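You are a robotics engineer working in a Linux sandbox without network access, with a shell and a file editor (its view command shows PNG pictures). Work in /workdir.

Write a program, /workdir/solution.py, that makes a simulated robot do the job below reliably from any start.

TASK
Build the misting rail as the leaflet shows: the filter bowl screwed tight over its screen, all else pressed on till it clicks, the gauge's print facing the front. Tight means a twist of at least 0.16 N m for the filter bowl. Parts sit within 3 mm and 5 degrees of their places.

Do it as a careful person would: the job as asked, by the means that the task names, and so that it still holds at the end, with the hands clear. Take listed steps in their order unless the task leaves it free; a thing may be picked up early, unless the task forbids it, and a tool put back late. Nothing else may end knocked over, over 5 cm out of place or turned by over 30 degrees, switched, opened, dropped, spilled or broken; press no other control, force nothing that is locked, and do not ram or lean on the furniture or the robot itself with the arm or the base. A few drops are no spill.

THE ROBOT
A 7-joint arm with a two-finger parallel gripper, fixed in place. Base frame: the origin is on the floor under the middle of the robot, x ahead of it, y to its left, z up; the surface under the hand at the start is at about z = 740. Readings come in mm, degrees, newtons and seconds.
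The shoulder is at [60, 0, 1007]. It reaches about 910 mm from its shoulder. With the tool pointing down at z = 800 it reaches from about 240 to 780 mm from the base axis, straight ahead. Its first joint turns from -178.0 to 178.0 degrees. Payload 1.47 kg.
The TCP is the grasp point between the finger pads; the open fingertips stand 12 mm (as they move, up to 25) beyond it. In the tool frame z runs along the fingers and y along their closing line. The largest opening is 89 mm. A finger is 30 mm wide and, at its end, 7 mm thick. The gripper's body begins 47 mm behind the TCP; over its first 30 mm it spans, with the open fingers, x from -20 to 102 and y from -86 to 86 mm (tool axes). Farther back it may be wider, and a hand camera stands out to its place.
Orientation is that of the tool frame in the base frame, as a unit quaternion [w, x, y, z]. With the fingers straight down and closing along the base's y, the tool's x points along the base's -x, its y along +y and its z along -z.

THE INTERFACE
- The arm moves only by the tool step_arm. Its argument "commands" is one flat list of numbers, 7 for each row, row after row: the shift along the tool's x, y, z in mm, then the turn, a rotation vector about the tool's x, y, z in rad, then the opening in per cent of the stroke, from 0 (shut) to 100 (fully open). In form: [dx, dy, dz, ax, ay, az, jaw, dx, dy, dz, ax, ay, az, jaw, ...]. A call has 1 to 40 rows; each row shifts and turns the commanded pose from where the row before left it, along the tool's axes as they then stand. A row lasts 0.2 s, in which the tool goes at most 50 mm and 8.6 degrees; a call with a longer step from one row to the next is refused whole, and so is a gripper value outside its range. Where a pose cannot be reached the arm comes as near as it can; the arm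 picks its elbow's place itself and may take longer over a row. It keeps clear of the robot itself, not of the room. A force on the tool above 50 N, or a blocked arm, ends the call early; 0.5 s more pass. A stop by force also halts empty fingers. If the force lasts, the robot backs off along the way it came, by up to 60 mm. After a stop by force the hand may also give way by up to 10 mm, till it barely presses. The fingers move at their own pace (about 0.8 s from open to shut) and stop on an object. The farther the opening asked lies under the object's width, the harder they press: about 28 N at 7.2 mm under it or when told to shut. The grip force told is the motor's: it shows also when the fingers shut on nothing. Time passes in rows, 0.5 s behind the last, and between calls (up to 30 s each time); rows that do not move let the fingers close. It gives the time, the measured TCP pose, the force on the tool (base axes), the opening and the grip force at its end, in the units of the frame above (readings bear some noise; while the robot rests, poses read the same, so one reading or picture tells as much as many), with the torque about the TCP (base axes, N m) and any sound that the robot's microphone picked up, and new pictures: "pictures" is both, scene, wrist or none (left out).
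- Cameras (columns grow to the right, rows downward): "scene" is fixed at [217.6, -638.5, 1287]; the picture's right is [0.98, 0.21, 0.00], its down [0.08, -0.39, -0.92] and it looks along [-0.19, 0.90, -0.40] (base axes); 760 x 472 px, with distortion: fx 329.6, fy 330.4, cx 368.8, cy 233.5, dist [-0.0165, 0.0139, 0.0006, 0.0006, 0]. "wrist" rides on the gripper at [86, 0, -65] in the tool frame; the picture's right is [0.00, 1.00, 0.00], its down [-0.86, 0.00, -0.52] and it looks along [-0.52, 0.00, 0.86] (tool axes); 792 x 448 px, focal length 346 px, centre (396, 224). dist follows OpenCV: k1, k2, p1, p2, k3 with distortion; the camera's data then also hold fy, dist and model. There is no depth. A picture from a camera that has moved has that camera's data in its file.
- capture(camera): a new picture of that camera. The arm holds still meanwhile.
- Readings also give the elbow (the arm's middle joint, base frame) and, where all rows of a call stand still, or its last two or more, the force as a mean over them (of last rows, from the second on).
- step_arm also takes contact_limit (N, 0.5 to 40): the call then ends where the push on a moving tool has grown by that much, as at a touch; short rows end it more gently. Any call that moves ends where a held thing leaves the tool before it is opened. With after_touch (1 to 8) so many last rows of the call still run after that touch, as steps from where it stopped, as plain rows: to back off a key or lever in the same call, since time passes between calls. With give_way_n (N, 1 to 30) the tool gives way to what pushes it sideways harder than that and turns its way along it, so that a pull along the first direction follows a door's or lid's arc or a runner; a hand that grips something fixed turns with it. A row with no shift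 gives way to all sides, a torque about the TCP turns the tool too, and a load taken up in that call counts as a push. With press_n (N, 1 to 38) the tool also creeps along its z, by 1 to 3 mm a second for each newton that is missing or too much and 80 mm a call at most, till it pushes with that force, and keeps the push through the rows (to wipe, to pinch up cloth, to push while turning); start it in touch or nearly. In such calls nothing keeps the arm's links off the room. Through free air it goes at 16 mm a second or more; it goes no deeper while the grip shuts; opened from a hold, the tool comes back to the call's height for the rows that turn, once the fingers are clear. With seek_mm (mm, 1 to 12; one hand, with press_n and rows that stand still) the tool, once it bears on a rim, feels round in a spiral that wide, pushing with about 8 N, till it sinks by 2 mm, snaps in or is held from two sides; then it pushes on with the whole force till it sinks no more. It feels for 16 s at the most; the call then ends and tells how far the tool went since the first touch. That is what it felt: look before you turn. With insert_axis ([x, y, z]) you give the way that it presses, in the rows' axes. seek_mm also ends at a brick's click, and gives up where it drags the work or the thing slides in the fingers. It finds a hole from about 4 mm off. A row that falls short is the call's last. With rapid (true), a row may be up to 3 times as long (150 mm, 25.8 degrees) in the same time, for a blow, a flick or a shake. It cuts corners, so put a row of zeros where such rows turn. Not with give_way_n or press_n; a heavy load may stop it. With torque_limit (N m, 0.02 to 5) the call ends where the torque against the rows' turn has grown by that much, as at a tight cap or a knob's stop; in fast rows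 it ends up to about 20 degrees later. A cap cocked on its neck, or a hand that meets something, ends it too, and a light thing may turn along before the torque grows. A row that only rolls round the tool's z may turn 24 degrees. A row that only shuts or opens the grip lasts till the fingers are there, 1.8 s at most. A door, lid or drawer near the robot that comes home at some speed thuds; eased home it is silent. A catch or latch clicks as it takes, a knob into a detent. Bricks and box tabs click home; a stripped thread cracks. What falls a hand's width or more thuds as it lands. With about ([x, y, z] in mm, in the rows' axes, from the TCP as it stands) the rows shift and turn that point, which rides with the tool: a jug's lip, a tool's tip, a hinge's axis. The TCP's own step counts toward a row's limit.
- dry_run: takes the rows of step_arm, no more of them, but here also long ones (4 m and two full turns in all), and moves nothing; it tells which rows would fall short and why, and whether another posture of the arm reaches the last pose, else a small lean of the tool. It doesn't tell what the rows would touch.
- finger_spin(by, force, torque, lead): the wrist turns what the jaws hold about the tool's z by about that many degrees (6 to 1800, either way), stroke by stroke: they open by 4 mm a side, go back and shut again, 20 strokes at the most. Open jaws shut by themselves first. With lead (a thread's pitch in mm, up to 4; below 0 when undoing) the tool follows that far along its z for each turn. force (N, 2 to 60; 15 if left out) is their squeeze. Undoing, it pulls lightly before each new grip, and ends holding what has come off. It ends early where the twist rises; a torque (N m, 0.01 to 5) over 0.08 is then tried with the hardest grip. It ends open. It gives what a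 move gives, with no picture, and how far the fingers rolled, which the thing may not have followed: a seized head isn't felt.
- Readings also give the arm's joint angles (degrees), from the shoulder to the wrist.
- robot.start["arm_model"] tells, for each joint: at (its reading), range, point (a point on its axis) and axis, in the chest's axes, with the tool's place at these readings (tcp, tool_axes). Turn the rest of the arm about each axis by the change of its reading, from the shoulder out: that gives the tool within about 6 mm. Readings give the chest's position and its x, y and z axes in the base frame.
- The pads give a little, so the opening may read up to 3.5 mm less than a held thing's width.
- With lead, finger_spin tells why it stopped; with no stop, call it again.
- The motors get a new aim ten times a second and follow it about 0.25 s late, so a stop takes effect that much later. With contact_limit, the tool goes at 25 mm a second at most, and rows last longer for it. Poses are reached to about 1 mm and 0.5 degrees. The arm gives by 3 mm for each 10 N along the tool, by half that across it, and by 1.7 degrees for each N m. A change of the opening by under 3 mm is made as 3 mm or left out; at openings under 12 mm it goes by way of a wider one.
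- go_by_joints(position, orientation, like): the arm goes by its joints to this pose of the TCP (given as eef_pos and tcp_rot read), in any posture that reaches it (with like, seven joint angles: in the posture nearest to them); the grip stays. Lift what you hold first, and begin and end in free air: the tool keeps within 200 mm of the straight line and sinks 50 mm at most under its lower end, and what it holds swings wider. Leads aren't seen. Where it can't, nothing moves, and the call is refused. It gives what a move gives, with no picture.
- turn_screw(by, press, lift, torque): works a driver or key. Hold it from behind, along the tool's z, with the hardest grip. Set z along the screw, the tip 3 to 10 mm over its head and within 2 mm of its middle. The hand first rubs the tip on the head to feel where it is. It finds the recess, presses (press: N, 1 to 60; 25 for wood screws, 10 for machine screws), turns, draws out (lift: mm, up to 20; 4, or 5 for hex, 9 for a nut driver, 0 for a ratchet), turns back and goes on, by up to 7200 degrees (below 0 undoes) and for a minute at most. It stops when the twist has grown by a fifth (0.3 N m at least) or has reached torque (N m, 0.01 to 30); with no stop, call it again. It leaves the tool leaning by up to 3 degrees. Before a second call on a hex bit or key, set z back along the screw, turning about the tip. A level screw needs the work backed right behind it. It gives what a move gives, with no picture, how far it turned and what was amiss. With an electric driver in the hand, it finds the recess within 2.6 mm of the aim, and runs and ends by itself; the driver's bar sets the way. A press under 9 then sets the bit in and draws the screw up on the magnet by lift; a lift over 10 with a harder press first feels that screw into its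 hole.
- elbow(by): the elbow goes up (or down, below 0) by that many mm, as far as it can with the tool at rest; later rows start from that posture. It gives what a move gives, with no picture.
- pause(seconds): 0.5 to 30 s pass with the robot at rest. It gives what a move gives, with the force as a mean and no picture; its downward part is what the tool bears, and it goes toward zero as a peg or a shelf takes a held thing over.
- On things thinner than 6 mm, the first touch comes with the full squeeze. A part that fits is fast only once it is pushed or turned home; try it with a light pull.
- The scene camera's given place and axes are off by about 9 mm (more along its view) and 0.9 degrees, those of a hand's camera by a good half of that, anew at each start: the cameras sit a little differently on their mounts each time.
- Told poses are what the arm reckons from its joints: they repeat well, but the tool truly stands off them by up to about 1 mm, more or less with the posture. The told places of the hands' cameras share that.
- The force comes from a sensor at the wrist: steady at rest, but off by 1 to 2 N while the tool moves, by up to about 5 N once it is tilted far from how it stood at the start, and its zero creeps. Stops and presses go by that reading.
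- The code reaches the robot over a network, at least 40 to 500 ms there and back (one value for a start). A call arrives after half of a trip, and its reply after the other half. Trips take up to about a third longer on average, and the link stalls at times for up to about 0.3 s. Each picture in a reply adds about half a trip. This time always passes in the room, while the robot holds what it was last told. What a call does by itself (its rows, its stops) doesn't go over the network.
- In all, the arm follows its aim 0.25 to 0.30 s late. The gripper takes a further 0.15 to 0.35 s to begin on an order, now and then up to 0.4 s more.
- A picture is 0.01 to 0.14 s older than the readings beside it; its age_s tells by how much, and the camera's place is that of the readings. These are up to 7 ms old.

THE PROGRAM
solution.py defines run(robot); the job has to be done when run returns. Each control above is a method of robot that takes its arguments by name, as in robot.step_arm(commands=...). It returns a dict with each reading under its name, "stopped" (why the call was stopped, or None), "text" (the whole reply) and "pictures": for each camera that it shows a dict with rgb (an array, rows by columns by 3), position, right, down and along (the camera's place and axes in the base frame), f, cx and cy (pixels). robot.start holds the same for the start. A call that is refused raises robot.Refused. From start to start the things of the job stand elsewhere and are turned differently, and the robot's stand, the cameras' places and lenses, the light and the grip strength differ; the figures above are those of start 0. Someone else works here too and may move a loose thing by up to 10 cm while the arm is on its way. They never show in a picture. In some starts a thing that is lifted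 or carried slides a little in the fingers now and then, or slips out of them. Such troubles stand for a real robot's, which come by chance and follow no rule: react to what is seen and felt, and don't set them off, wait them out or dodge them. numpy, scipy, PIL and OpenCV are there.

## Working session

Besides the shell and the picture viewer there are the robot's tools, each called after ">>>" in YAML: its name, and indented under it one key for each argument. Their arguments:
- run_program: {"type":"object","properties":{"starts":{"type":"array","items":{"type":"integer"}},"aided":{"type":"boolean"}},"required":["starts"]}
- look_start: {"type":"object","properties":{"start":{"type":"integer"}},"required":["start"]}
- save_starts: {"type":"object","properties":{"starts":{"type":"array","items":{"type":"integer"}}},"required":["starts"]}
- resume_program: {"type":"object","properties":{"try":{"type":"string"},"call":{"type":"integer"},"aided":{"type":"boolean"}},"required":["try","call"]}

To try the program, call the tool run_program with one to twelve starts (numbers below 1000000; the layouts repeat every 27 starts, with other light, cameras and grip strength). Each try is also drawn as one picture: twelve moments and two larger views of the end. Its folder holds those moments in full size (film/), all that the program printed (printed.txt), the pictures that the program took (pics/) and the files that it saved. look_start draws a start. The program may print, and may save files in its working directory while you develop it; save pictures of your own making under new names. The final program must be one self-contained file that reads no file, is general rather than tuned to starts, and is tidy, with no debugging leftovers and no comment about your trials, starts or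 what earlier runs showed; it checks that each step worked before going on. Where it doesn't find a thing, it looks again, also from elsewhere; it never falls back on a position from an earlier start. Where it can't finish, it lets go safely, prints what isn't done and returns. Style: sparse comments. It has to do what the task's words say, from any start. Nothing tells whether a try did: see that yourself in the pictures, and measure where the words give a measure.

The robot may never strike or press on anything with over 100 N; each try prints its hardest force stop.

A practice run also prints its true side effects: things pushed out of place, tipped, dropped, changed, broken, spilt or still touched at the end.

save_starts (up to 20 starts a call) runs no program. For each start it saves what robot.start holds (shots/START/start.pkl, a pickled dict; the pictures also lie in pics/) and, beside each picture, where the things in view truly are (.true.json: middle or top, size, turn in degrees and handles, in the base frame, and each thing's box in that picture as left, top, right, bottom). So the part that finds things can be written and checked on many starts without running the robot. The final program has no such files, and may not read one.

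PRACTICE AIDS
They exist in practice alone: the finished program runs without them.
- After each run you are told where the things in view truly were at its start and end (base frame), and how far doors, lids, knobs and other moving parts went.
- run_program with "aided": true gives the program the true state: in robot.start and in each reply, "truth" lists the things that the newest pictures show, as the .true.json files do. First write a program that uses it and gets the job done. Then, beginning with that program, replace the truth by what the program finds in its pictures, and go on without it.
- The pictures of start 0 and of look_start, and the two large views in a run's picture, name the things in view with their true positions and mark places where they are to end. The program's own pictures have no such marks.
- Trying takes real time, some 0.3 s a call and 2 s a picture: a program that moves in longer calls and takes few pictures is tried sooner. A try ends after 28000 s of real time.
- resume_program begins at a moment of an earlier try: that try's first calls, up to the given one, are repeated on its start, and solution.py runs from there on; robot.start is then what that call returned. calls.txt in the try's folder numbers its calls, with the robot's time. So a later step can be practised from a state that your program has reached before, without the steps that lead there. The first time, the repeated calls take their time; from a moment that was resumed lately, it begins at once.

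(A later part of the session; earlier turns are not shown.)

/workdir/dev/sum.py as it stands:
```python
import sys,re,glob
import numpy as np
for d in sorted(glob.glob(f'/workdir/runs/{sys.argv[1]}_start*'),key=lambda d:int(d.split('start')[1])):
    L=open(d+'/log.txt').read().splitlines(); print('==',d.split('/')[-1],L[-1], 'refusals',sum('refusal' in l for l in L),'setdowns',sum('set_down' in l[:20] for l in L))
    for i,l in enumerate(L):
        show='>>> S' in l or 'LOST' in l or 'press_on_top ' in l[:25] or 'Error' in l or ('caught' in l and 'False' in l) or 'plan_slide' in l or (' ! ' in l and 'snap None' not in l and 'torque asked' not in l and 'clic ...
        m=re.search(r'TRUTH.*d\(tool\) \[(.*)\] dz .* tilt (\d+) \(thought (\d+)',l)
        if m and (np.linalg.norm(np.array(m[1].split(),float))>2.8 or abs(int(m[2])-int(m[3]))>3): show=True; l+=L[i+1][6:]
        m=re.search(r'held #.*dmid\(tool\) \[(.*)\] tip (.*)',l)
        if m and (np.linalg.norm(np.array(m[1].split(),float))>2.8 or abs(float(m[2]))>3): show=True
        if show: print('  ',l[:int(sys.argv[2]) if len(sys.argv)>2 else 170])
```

>>> run_program:
  starts: [328,329,330,331,332,333,334]

```text
start 328: the program ran to its end; ended at 1112 s after 618 calls; force stops 0; side effects: none; picture: runs/074_start328/film.png
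truly, at the start (base frame, mm): mist manifold middle [469.0, 287.0, 768.0], turned 134.0 degrees; filter screen middle [227.0, 351.0, 757.0], turned -110.0 degrees; filter bowl middle [433.0, 543.0, 767.0], turned -83.0 degrees; valve wheel middle [250.0, 547.0, 753.0], turned 166.0 degrees; pressure gauge middle [223.0, 271.0, 755.0], turned -104.0 degrees; long riser middle [362.0, 196.0, 808.0], turned -29.0 degrees; blue nozzle middle [617.0, 276.0, 750.0], turned -27.0 degrees; short riser middle [477.0, 131.0, 788.0], turned -29.0 degrees; orange nozzle middle [594.0, 52.0, 750.0], turned -14.0 degrees; short riser middle [438.0, 153.0, 788.0], turned -29.0 degrees; orange nozzle middle [332.0, 139.0, 750.0], turned -16.0 degrees; long riser middle [400.0, 174.0, 808.0], turned -29.0 degrees; blue nozzle middle [539.0, 85.0, 750.0], turned -153.0 degrees; blue seedling pot middle [84.0, 522.0, 787.0], turned 54.0 degrees; pink seedling pot middle [144.0, 603.0, 787.0], turned 36.0 degrees; sight cap middle [-15.0, 564.0, 765.0], turned -45.0 degrees
truly, at the end (base frame, mm): mist manifold middle [469.0, 286.0, 768.0], turned 134.0 degrees; filter screen middle [560.0, 192.0, 801.0], turned -156.0 degrees; filter bowl middle [561.0, 192.0, 804.0], turned -114.0 degrees; valve wheel middle [522.0, 231.0, 789.0], turned 101.0 degrees; pressure gauge middle [484.0, 271.0, 791.0], turned 135.0 degrees; long riser middle [449.0, 307.0, 830.0], turned -25.0 degrees; blue nozzle middle [449.0, 307.0, 885.0], turned -32.0 degrees; short riser middle [420.0, 337.0, 810.0], turned -8.0 degrees; orange nozzle middle [420.0, 337.0, 845.0], turned -32.0 degrees; short riser middle [390.0, 367.0, 810.0], turned -41.0 degrees; orange nozzle middle [390.0, 367.0, 845.0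], turned -107.0 degrees; long riser middle [361.0, 397.0, 830.0], turned -6.0 degrees; blue nozzle middle [361.0, 397.0, 885.0], turned 144.0 degrees
Setback: the orange nozzle did not go home.
Setback: the orange nozzle is not where it was seen.
The misting rail is built.

start 329: the program ran to its end; ended at 1159 s after 675 calls; force stops 0; side effects: none; picture: runs/074_start329/film.png
truly, at the start (base frame, mm): mist manifold middle [724.0, 224.0, 768.0], turned 90.0 degrees; filter screen middle [688.0, 568.0, 757.0], turned -126.0 degrees; filter bowl middle [662.0, 472.0, 759.0], turned 44.0 degrees; valve wheel middle [519.0, 428.0, 753.0], turned -18.0 degrees; pressure gauge middle [586.0, 357.0, 755.0], turned 36.0 degrees; long riser middle [525.0, 269.0, 808.0], turned -104.0 degrees; blue nozzle middle [616.0, 264.0, 750.0], turned -83.0 degrees; short riser middle [492.0, 141.0, 788.0], turned -104.0 degrees; orange nozzle middle [553.0, 19.0, 750.0], turned 113.0 degrees; short riser middle [503.0, 183.0, 788.0], turned -104.0 degrees; orange nozzle middle [620.0, 195.0, 750.0], turned 22.0 degrees; long riser middle [514.0, 226.0, 808.0], turned -104.0 degrees; blue nozzle middle [438.0, 12.0, 750.0], turned -14.0 degrees; peg strip middle [509.0, 205.0, 753.0], turned -104.0 degrees
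truly, at the end (base frame, mm): mist manifold middle [724.0, 224.0, 768.0], turned 90.0 degrees; filter screen middle [722.0, 92.0, 801.0], turned -165.0 degrees; filter bowl middle [723.0, 92.0, 804.0], turned -78.0 degrees; valve wheel middle [723.0, 147.0, 789.0], turned -29.0 degrees; pressure gauge middle [723.0, 202.0, 791.0], turned 90.0 degrees; long riser middle [724.0, 378.0, 830.0], turned -104.0 degrees; blue nozzle middle [724.0, 252.0, 885.0], turned -161.0 degrees; short riser middle [724.0, 294.0, 810.0], turned -12.0 degrees; orange nozzle middle [724.0, 336.0, 845.0], turned 170.0 degrees; short riser middle [724.0, 336.0, 810.0], turned -83.0 degrees; orange nozzle middle [724.0, 294.0, 845.0], turned -138.0 degrees; long riser middle [724.0, 252.0, 830.0], turned -16.0 degrees; blue nozzle middle [724.0, 378.0, 885.0], turned -164.0 degrees
Setback: the blue nozzle is not where it was seen.
The misting rail is built.

start 330: the program ran to its end; ended at 980 s after 542 calls; force stops 0; side effects: none; picture: runs/074_start330/film.png
truly, at the start (base frame, mm): mist manifold middle [659.0, 234.0, 768.0], turned -93.0 degrees; filter screen middle [568.0, 485.0, 757.0], turned -139.0 degrees; filter bowl middle [658.0, 497.0, 759.0], turned 10.0 degrees; valve wheel middle [550.0, 160.0, 753.0], turned -105.0 degrees; pressure gauge middle [492.0, 424.0, 755.0], turned -136.0 degrees; long riser middle [458.0, 281.0, 808.0], turned -90.0 degrees; blue nozzle middle [573.0, -16.0, 750.0], turned 76.0 degrees; short riser middle [458.0, 149.0, 788.0], turned -90.0 degrees; orange nozzle middle [525.0, 73.0, 750.0], turned 60.0 degrees; short riser middle [458.0, 193.0, 788.0], turned -90.0 degrees; orange nozzle middle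 [437.0, -43.0, 750.0], turned -174.0 degrees; long riser middle [458.0, 237.0, 808.0], turned -90.0 degrees; blue nozzle middle [478.0, 58.0, 750.0], turned 155.0 degrees; pale slat middle [623.0, -345.0, 747.0], turned 1.0 degrees; pale slat middle [623.0, -395.0, 747.0], turned -1.0 degrees; pale slat middle [623.0, -445.0, 747.0], turned -1.0 degrees
truly, at the end (base frame, mm): mist manifold middle [651.0, 230.0, 768.0], turned -93.0 degrees; filter screen middle [658.0, 361.0, 801.0], turned -144.0 degrees; filter bowl middle [658.0, 362.0, 804.0], turned -86.0 degrees; valve wheel middle [655.0, 307.0, 789.0], turned -119.0 degrees; pressure gauge middle [652.0, 252.0, 791.0], turned -92.0 degrees; long riser middle [643.0, 76.0, 830.0], turned -123.0 degrees; blue nozzle middle [643.0, 76.0, 885.0], turned -78.0 degrees; short riser middle [647.0, 160.0, 810.0], turned -93.0 degrees; orange nozzle middle [645.0, 118.0, 845.0], turned -92.0 degrees; short riser middle [645.0, 118.0, 810.0], turned -112.0 degrees; orange nozzle middle [647.0, 160.0, 845.0], turned -174.0 degrees; long riser middle [649.0, 202.0, 830.0], turned -104.0 degrees; blue nozzle middle [649.0, 202.0, 885.0], turned -155.0 degrees
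The misting rail is built.

start 331: the program ran to its end; ended at 1108 s after 556 calls; force stops 0; side effects: none; picture: runs/074_start331/film.png
truly, at the start (base frame, mm): mist manifold middle [707.0, 145.0, 768.0], turned 87.0 degrees; filter screen middle [539.0, 467.0, 757.0], turned 24.0 degrees; filter bowl middle [724.0, 391.0, 759.0], turned 137.0 degrees; valve wheel middle [607.0, 248.0, 753.0], turned -103.0 degrees; pressure gauge middle [482.0, 376.0, 755.0], turned 90.0 degrees; long riser middle [478.0, 286.0, 808.0], turned -97.0 degrees; blue nozzle middle [566.0, 151.0, 750.0], turned 101.0 degrees; short riser middle [463.0, 155.0, 788.0], turned -97.0 degrees; orange nozzle middle [492.0, -22.0, 750.0], turned -45.0 degrees; short riser middle [468.0, 199.0, 788.0], turned -97.0 degrees; orange nozzle middle [535.0, 91.0, 750.0], turned 24.0 degrees; long riser middle [473.0, 242.0, 808.0], turned -97.0 degrees; blue nozzle middle [549.0, -68.0, 750.0], turned -137.0 degrees; pale slat middle [673.0, -395.0, 747.0], turned 1.0 degrees
truly, at the end (base frame, mm): mist manifold middle [706.0, 145.0, 768.0], turned 87.0 degrees; filter screen middle [699.0, 13.0, 801.0], turned -10.0 degrees; filter bowl middle [700.0, 13.0, 804.0], turned -30.0 degrees; valve wheel middle [703.0, 68.0, 789.0], turned -135.0 degrees; pressure gauge middle [705.0, 123.0, 791.0], turned 87.0 degrees; long riser middle [714.0, 299.0, 830.0], turned -109.0 degrees; blue nozzle middle [714.0, 299.0, 885.0], turned -152.0 degrees; short riser middle [710.0, 215.0, 810.0], turned -49.0 degrees; orange nozzle middle [710.0, 215.0, 845.0], turned -173.0 degrees; short riser middle [712.0, 257.0, 810.0], turned -80.0 degrees; orange nozzle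 middle [712.0, 257.0, 845.0], turned 167.0 degrees; long riser middle [708.0, 173.0, 830.0], turned -111.0 degrees; blue nozzle middle [708.0, 173.0, 885.0], turned -164.0 degrees
Setback: the filter bowl is not where it was seen.
The misting rail is built.

start 332: the program ran to its end; ended at 3280 s after 1504 calls; force stops 0; side effects: none; picture: runs/074_start332/film.png
truly, at the start (base frame, mm): mist manifold middle [271.0, 536.0, 768.0], turned 177.0 degrees; filter screen middle [-46.0, 526.0, 757.0], turned -94.0 degrees; filter bowl middle [-9.0, 656.0, 759.0], turned 101.0 degrees; valve wheel middle [87.0, 637.0, 753.0], turned 78.0 degrees; pressure gauge middle [-12.0, 388.0, 755.0], turned 14.0 degrees; long riser middle [179.0, 371.0, 808.0], turned -4.0 degrees; blue nozzle middle [482.0, 433.0, 750.0], turned -97.0 degrees; short riser middle [311.0, 362.0, 788.0], turned -4.0 degrees; orange nozzle middle [524.0, 617.0, 750.0], turned -156.0 degrees; short riser middle [267.0, 365.0, 788.0], turned -4.0 degrees; orange nozzle middle [469.0, 374.0, 750.0], turned 78.0 degrees; long riser middle [223.0, 368.0, 808.0], turned -4.0 degrees; blue nozzle middle [544.0, 478.0, 750.0], turned -108.0 degrees; peg strip middle [245.0, 366.0, 753.0], turned -4.0 degrees
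truly, at the end (base frame, mm): mist manifold middle [271.0, 536.0, 768.0], turned 176.0 degrees; filter screen middle [403.0, 527.0, 801.0], turned -139.0 degrees; filter bowl middle [403.0, 527.0, 804.0], turned -109.0 degrees; valve wheel middle [348.0, 531.0, 789.0], turned 35.0 degrees; pressure gauge middle [293.0, 534.0, 791.0], turned 177.0 degrees; long riser middle [179.0, 371.0, 808.0], turned -4.0 degrees; blue nozzle middle [482.0, 433.0, 750.0], turned -97.0 degrees; short riser middle [202.0, 540.0, 810.0], turned 12.0 degrees; orange nozzle middle [524.0, 617.0, 750.0], turned -156.0 degrees; orange nozzle middle [469.0, 374.0, 750.0], turned 78.0 degrees; long riser middle [223.0, 368.0, 808.0], turned -4.0 degrees; blue nozzle middle [544.0, 478.0, 750.0], turned -108.0 degrees
Setback: the short riser left the fingers.
Setback: the short riser was not found.
Setback: the short riser was not found.
Setback: the short riser was not found.
Setback: the short riser was not found.
Setback: the short riser was not found.
Setback: the short riser was not found.
Setback: the short riser was not found.
Setback: the short riser was not found.
Setback: the short riser was not found.
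Not done: fitting the short riser, fitting the long riser, fitting the long riser, fitting the orange nozzle, fitting the orange nozzle, fitting the blue nozzle, fitting the blue nozzle

start 333: the program ran to its end; ended at 1077 s after 581 calls; force stops 0; side effects: none; picture: runs/074_start333/film.png
truly, at the start (base frame, mm): mist manifold middle [719.0, 123.0, 768.0], turned 116.0 degrees; filter screen middle [559.0, 482.0, 757.0], turned -60.0 degrees; filter bowl middle [775.0, 439.0, 759.0], turned -172.0 degrees; valve wheel middle [700.0, 507.0, 753.0], turned -13.0 degrees; pressure gauge middle [645.0, 378.0, 755.0], turned 58.0 degrees; long riser middle [530.0, 282.0, 808.0], turned -84.0 degrees; blue nozzle middle [495.0, -42.0, 750.0], turned -141.0 degrees; short riser middle [544.0, 151.0, 788.0], turned -84.0 degrees; orange nozzle middle [571.0, -48.0, 750.0], turned -15.0 degrees; short riser middle [540.0, 195.0, 788.0], turned -84.0 degrees; orange nozzle middle [629.0, -132.0, 750.0], turned -161.0 degrees; long riser middle [535.0, 238.0, 808.0], turned -84.0 degrees; blue nozzle middle [509.0, -96.0, 750.0], turned -120.0 degrees; peg strip middle [537.0, 217.0, 753.0], turned -84.0 degrees
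truly, at the end (base frame, mm): mist manifold middle [697.0, 119.0, 768.0], turned 116.0 degrees; filter screen middle [754.0, 0.0, 801.0], turned -101.0 degrees; filter bowl middle [754.0, 0.0, 804.0], turned -31.0 degrees; valve wheel middle [731.0, 50.0, 789.0], turned -120.0 degrees; pressure gauge middle [707.0, 99.0, 791.0], turned 116.0 degrees; long riser middle [631.0, 258.0, 830.0], turned -89.0 degrees; blue nozzle middle [685.0, 144.0, 885.0], turned -177.0 degrees; short riser middle [667.0, 182.0, 810.0], turned -86.0 degrees; orange nozzle middle [649.0, 220.0, 845.0], turned 112.0 degrees; short riser middle [649.0, 220.0, 810.0], turned -98.0 degrees; orange nozzle middle [667.0, 182.0, 845.0], turned -164.0 degrees; long riser middle [685.0, 144.0, 830.0], turned -99.0 degrees; blue nozzle middle [631.0, 258.0, 885.0], turned 141.0 degrees
The misting rail is built.

start 334: the program ran to its end; ended at 1162 s after 634 calls; force stops 0; side effects: none; picture: runs/074_start334/film.png
truly, at the start (base frame, mm): mist manifold middle [757.0, 119.0, 768.0], turned -79.0 degrees; filter screen middle [577.0, 408.0, 757.0], turned 154.0 degrees; filter bowl middle [732.0, 355.0, 759.0], turned 28.0 degrees; valve wheel middle [639.0, 342.0, 753.0], turned 73.0 degrees; pressure gauge middle [588.0, 270.0, 755.0], turned 31.0 degrees; long riser middle [611.0, 117.0, 808.0], turned -87.0 degrees; blue nozzle middle [860.0, -111.0, 750.0], turned 179.0 degrees; short riser middle [617.0, -15.0, 788.0], turned -87.0 degrees; orange nozzle middle [629.0, -116.0, 750.0], turned -148.0 degrees; short riser middle [615.0, 29.0, 788.0], turned -87.0 degrees; orange nozzle middle [540.0, -25.0, 750.0], turned -44.0 degrees; long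 riser middle [613.0, 73.0, 808.0], turned -87.0 degrees; blue nozzle middle [711.0, -100.0, 750.0], turned 35.0 degrees
truly, at the end (base frame, mm): mist manifold middle [734.0, 117.0, 768.0], turned -79.0 degrees; filter screen middle [707.0, 246.0, 801.0], turned 136.0 degrees; filter bowl middle [708.0, 246.0, 804.0], turned -120.0 degrees; valve wheel middle [719.0, 193.0, 789.0], turned 35.0 degrees; pressure gauge middle [730.0, 139.0, 791.0], turned -79.0 degrees; long riser middle [765.0, -34.0, 830.0], turned -107.0 degrees; blue nozzle middle [765.0, -34.0, 885.0], turned -108.0 degrees; short riser middle [748.0, 48.0, 810.0], turned -126.0 degrees; orange nozzle middle [756.0, 7.0, 845.0], turned -169.0 degrees; short riser middle [756.0, 7.0, 810.0], turned -137.0 degrees; orange nozzle middle [748.0, 48.0, 845.0], turned -170.0 degrees; long riser middle [739.0, 90.0, 830.0], turned -47.0 degrees; blue nozzle middle [739.0, 90.0, 885.0], turned 161.0 degrees
Setback: the filter bowl left the fingers.
The misting rail is built.
```

```bash
cd /workdir && python3 dev/sum.py 074 150 | grep -v "held #\|plan_slide" | head -50
```

```text
== 074_start328 [1112] END done 12 cpu 80 refusals 2 setdowns 0
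   [332] caught  -> False z 790.1 
   [345] caught  -> False z 791.1 
   [758] caught  -> False z 843.1 
   [778] caught  -> False z 844.0 
   [844] press_on_top  -> False  
   >>> Setback: the orange nozzle did not go home.
   >>> Setback: the orange nozzle is not where it was seen.
== 074_start329 [1159] END done 12 cpu 92 refusals 2 setdowns 3
   [531] caught  -> False z 792.1 
   [548] caught  -> False z 790.8 
   [566] caught  -> False z 791.7 
   [585] caught  -> False z 791.9 
   [603] caught  -> False z 791.8 
   >>> Setback: the blue nozzle is not where it was seen.
== 074_start330 [980] END done 12 cpu 81 refusals 2 setdowns 2
== 074_start331 [1108] END done 12 cpu 89 refusals 2 setdowns 2
   >>> Setback: the filter bowl is not where it was seen.
== 074_start332 [3280] END done 5 cpu 922 refusals 34 setdowns 2
   [515]    ! None the held thing left the tool; the commanded pose is now the measured one
   [515]   LOST short riser from [269.4 366.3 905.6] at [269.3 366.3 905.5] ['run', 'build', 'next_step', 'fit', 'carry', 'travel', 'swing'] pper_width: 
   >>> Setback: the short riser left the fingers.
   [516]    ! thud, thud None
   >>> Setback: the short riser was not found.
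   >>> Setback: the short riser was not found.
   >>> Setback: the short riser was not found.
   >>> Setback: the short riser was not found.
   >>> Setback: the short riser was not found.
   [2396]    ! None stopped in row 1: the arm was blocked (arm near the robot's body); the commanded pose is now the measured one
   >>> Setback: the short riser was not found.
   >>> Setback: the short riser was not found.
   >>> Setback: the short riser was not found.
   >>> Setback: the short riser was not found.
== 074_start333 [1077] END done 12 cpu 77 refusals 2 setdowns 2
   [1030] caught  -> False z 881.1 
   [1047] caught  -> False z 881.2 
== 074_start334 [1162] END done 12 cpu 94 refusals 1 setdowns 3
   [299]    ! None stopped in row 6: the held thing left the tool; the commanded pose is now the measured one
   [299]   LOST filter bowl from [563.3 401.2 771.3] at [562.5 401.  815.6] ['take', 'rise', '_g', 'glide', 'send', '_c', 'call']  -27.8, 58.8, -72.1] | 
   >>> Setback: the filter bowl left the fingers.
   [964] caught  -> False z 838.8 
   [982] caught  -> False z 843.2 
```

```bash
cd /workdir && awk -F'[][]' '$2>=495 && $2<=1000' runs/074_start332/log.txt | cut -c1-200 | head -40; ls runs/074_start332/film
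```

```text
[497] plan (short riser@[266.3 365.  755. ] short riser@[158.9 543.1 776. ] ()) -> (hold(-15,w16,c1.9) . . None)  
[502] sight  -> (0.61 short riser@[266.3 365.3 755. ]) #41 
[511]   shut 15.7
[515]    ! None the held thing left the tool; the commanded pose is now the measured one
[515]   LOST short riser from [269.4 366.3 905.6] at [269.3 366.3 905.5] ['run', 'build', 'next_step', 'fit', 'carry', 'travel', 'swing'] pper_width: 0.0 | grasp_force: 21.1 | joint angles: [54.1, 4.2
[516]    ! thud, thud None
[562] examine (short riser@[548.3 312.3 748.4]/[-1.0, -0.08, 0.0] 0.28) -> (0.20 short riser@[544.3 277.4 748.4]/[-0.94, 0.33, 0.0]) #47 
[562] adopt  -> None ['short riser'] 
[578] examine (short riser@[ 40.1 305.4 748.4]/[1.0, -0.08, 0.0] 0.26) -> (0.17 short riser@[ 86.9 347.2 748.4]/[-0.0, -1.0, 0.0]) #50 
[578] adopt  -> None ['short riser'] 
[622] examine (short riser@[252.6 216.7 740. ] 0.29) -> (0.22 short riser@[262.7 256.2 748.4]/[0.19, -0.98, 0.0]) #53 
[622] adopt  -> None ['short riser'] 
[634] examine (short riser@[343.7 259.  748.4]/[0.04, -1.0, 0.0] 0.26) -> (0.21 short riser@[346.4 225.4 740. ]) #56 
[634] adopt  -> None ['short riser'] 
[654] examine (short riser@[232.7 330.5 748.4]/[-0.99, 0.14, 0.0] 0.25) -> (0.14 short riser@[220.5 334.7 747.6]/[-0.88, -0.19, 0.44]) #59 2s
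[654] adopt  -> None ['short riser'] 
[670] examine (short riser@[205.4 488.4 748.4]/[-0.99, 0.16, 0.0] 0.25) -> (0.27 short riser@[121.5 497.7 748.4]/[1.0, -0.0, 0.0]) #62 
[670] adopt  -> None ['short riser'] 
[739] examine (short riser@[383.1 299.6 748.4]/[-0.1, -1.0, 0.0] 0.38) -> (0.28 short riser@[412.9 232.9 748.4]/[0.0, 1.0, 0.0]) #78 
[739] adopt  -> None ['short riser'] 
[739] examine (short riser@[619.7 781.  748.4]/[-0.07, -1.0, 0.0] 0.32) -> (0.32 short riser@[619.7 781.  748.4]/[-0.07, -1.0, 0.0]) #78 
[739] adopt  -> None ['short riser'] 
[754] examine (short riser@[254.8 286.  748.4]/[0.02, 1.0, 0.0] 0.32) -> (0.15 short riser@[265.1 334.1 748.4]/[0.05, -1.0, 0.0]) #81 
[754] adopt  -> None ['short riser'] 
[761]   refusal go_by_joints it found no way there; nothing moved [104.5  39.7  18.1  75.9   9.2  61.5 -81. ] [104.   31.7  34.8  94.6 -41.5  50.4  67.2]
[778] examine (short riser@[-342.7  546.1  740. ] 0.28) -> (0.14 short riser@[-338.1  543.7  740. ]) #84 
[778] adopt  -> None ['short riser'] 
[845]   refusal go_by_joints it found no way there; nothing moved [ 40.   -9.8  10.6 138.7  -0.3  13.1   3. ] [104.   -5.1  21.3 145.9  -0.1  19.    5.6]
[860]   refusal go_by_joints it found no way there; nothing moved [158.3  -6.5 -38.  145.3 -15.   19.5  16.4] [104.   -4.7  19.2 145.   15.8  20.5 -25.5]
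[876]   refusal go_by_joints it found no way there; nothing moved [ 101.6   29.3   17.    92.4    5.3   74.3 -139.2] [104.   -1.8  19.6 124.1   0.7  57.5 108.2]
[894]   refusal go_by_joints it found no way there; nothing moved [ 26.5  10.1 100.1 123.8 -11.9  58.8 117.9] [104.   11.8  20.7 117.2  -5.3  51.9 112.6]
[906] examine (short riser@[-227.6  447.8  748.4]/[0.15, -0.99, 0.0] 0.36) -> (0.31 short riser@[-226.2  430.3  740. ]) #101 3s
[906] adopt  -> None ['short riser'] 
[925] examine (short riser@[124.4 292.9 748.4]/[-1.0, 0.06, 0.0] 0.34) -> (0.21 short riser@[104.7 289.5 748.4]/[-1.0, 0.08, 0.0]) #104 
[925] adopt  -> None ['short riser'] 
[934]   refusal go_by_joints it found no way there; nothing moved [  87.4  -17.4    1.   145.2   19.    64.1 -131.9] [104.  -11.6  17.6 138.7 -11.2  67.3 141.5]
[954] examine (short riser@[-29.2 290.4 740. ] 0.33) -> (0.21 short riser@[-46.8 291.4 740. ]) #107 
[954] adopt  -> None ['short riser'] 
[965] examine (short riser@[150.9 722.7 740. ] 0.27) -> (0.29 short riser@[152.4 730.2 740. ]) #110 
[965] adopt  -> None ['short riser'] 
00_0s.png
01_52s.png
02_146s.png
03_229s.png
04_418s.png
05_676s.png
06_1080s.png
07_1329s.png
08_1652s.png
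09_2074s.png
10_2869s.png
11_3280s.png
```

View /workdir/runs/074_start332/film.png

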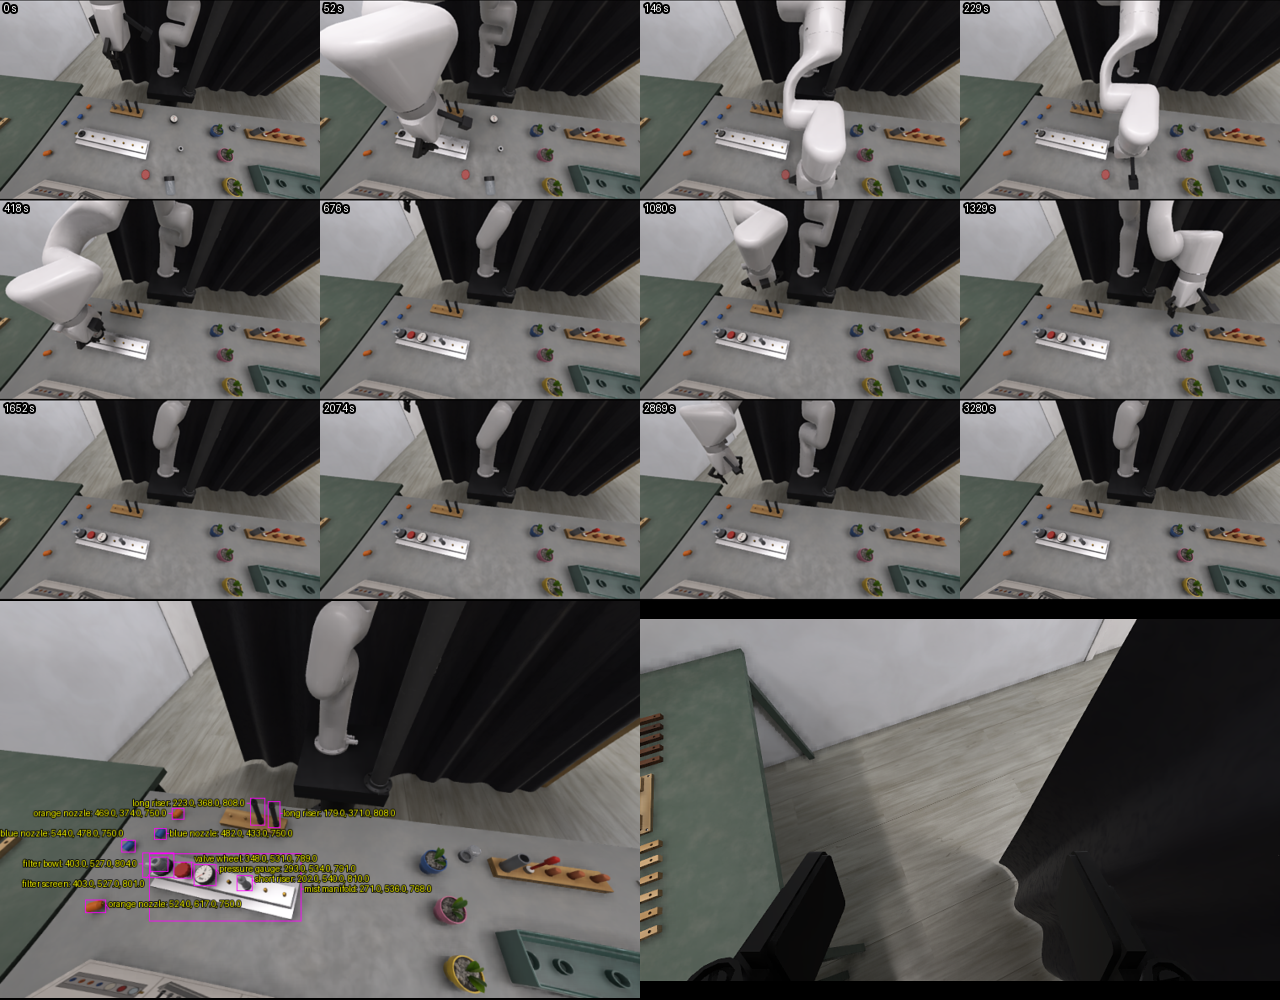

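```bash
cd /workdir && wc -l src/*.py && ls runs | tail -10 && python3 dev/sum.py 074 | head -80
```

```text
   299 src/1_shapes.py
   294 src/2_vision.py
   405 src/3_finding.py
   283 src/4_arm.py
   119 src/5_grasps.py
   235 src/6_bench.py
   613 src/7_job.py
  2248 total
073_start325
073_start326
073_start327
074_start328
074_start329
074_start330
074_start331
074_start332
074_start333
074_start334
== 074_start328 [1112] END done 12 cpu 80 refusals 2 setdowns 0
   [332] caught  -> False z 790.1 
   [345] caught  -> False z 791.1 
   [758] caught  -> False z 843.1 
   [778] caught  -> False z 844.0 
   [844] press_on_top  -> False  
   >>> Setback: the orange nozzle did not go home.
   >>> Setback: the orange nozzle is not where it was seen.
== 074_start329 [1159] END done 12 cpu 92 refusals 2 setdowns 3
   [498]   held #40 n1 m0.42 dmid(tool) [-4.1 -0.2  1.7] tip 0.9
   [502]   held #41 n2 m0.41 dmid(tool) [ 1.8 -0.  -2.7] tip -1.1
   [531] caught  -> False z 792.1 
   [548] caught  -> False z 790.8 
   [566] caught  -> False z 791.7 
   [585] caught  -> False z 791.9 
   [603] caught  -> False z 791.8 
   >>> Setback: the blue nozzle is not where it was seen.
== 074_start330 [980] END done 12 cpu 81 refusals 2 setdowns 2
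   [102] plan_slide (696.00) -> ([-10. -10.   0.] () .)  
== 074_start331 [1108] END done 12 cpu 89 refusals 2 setdowns 2
   >>> Setback: the filter bowl is not where it was seen.
== 074_start332 [3280] END done 5 cpu 922 refusals 34 setdowns 2
   [160]   held #24 n1 m0.58 dmid(tool) [-2.  -0.5  2.1] tip -2.6
   [515]    ! None the held thing left the tool; the commanded pose is now the measured one
   [515]   LOST short riser from [269.4 366.3 905.6] at [269.3 366.3 905.5] ['run', 'build', 'next_step', 'fit', 'carry', 'travel', 'swing'] pper_width: 0.0 | grasp_force: 2
   >>> Setback: the short riser left the fingers.
   [516]    ! thud, thud None
   >>> Setback: the short riser was not found.
   >>> Setback: the short riser was not found.
   >>> Setback: the short riser was not found.
   >>> Setback: the short riser was not found.
   >>> Setback: the short riser was not found.
   [2396]    ! None stopped in row 1: the arm was blocked (arm near the robot's body); the commanded pose is now the measured one
   >>> Setback: the short riser was not found.
   >>> Setback: the short riser was not found.
   >>> Setback: the short riser was not found.
   >>> Setback: the short riser was not found.
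== 074_start333 [1077] END done 12 cpu 77 refusals 2 setdowns 2
   [108] plan_slide (696.00) -> ([-25.   0.   0.] () .)  
   [457]   held #34 n1 m0.62 dmid(tool) [-3.   1.2  2.3] tip 0.2
   [939]   held #57 n1 m0.64 dmid(tool) [-2.1  0.5 -1.9] tip -0.0
   [942]   held #58 n2 m0.63 dmid(tool) [-2.1  0.5 -1.8] tip -0.0
   [1007]   held #60 n1 m0.60 dmid(tool) [-3.3  1.  -1.6] tip -0.9
   [1011]   held #61 n2 m0.61 dmid(tool) [-5.   0.6  0.1] tip 0.0
   [1030] caught  -> False z 881.1 
   [1047] caught  -> False z 881.2 
== 074_start334 [1162] END done 12 cpu 94 refusals 1 setdowns 3
   [101] plan_slide (696.00) -> ([-25.   0.   0.] (blue nozzle@[ 700.7 -107.   750. ]/[0.82, 0.57, 0.0]) .)  
   [299]    ! None stopped in row 6: the held thing left the tool; the commanded pose is now the measured one
   [299]   LOST filter bowl from [563.3 401.2 771.3] at [562.5 401.  815.6] ['take', 'rise', '_g', 'glide', 'send', '_c', 'call']  -27.8, 58.8, -72.1] | elbow: [210.1, 193.1
   >>> Setback: the filter bowl left the fingers.
   [964] caught  -> False z 838.8 
   [982] caught  -> False z 843.2 
```

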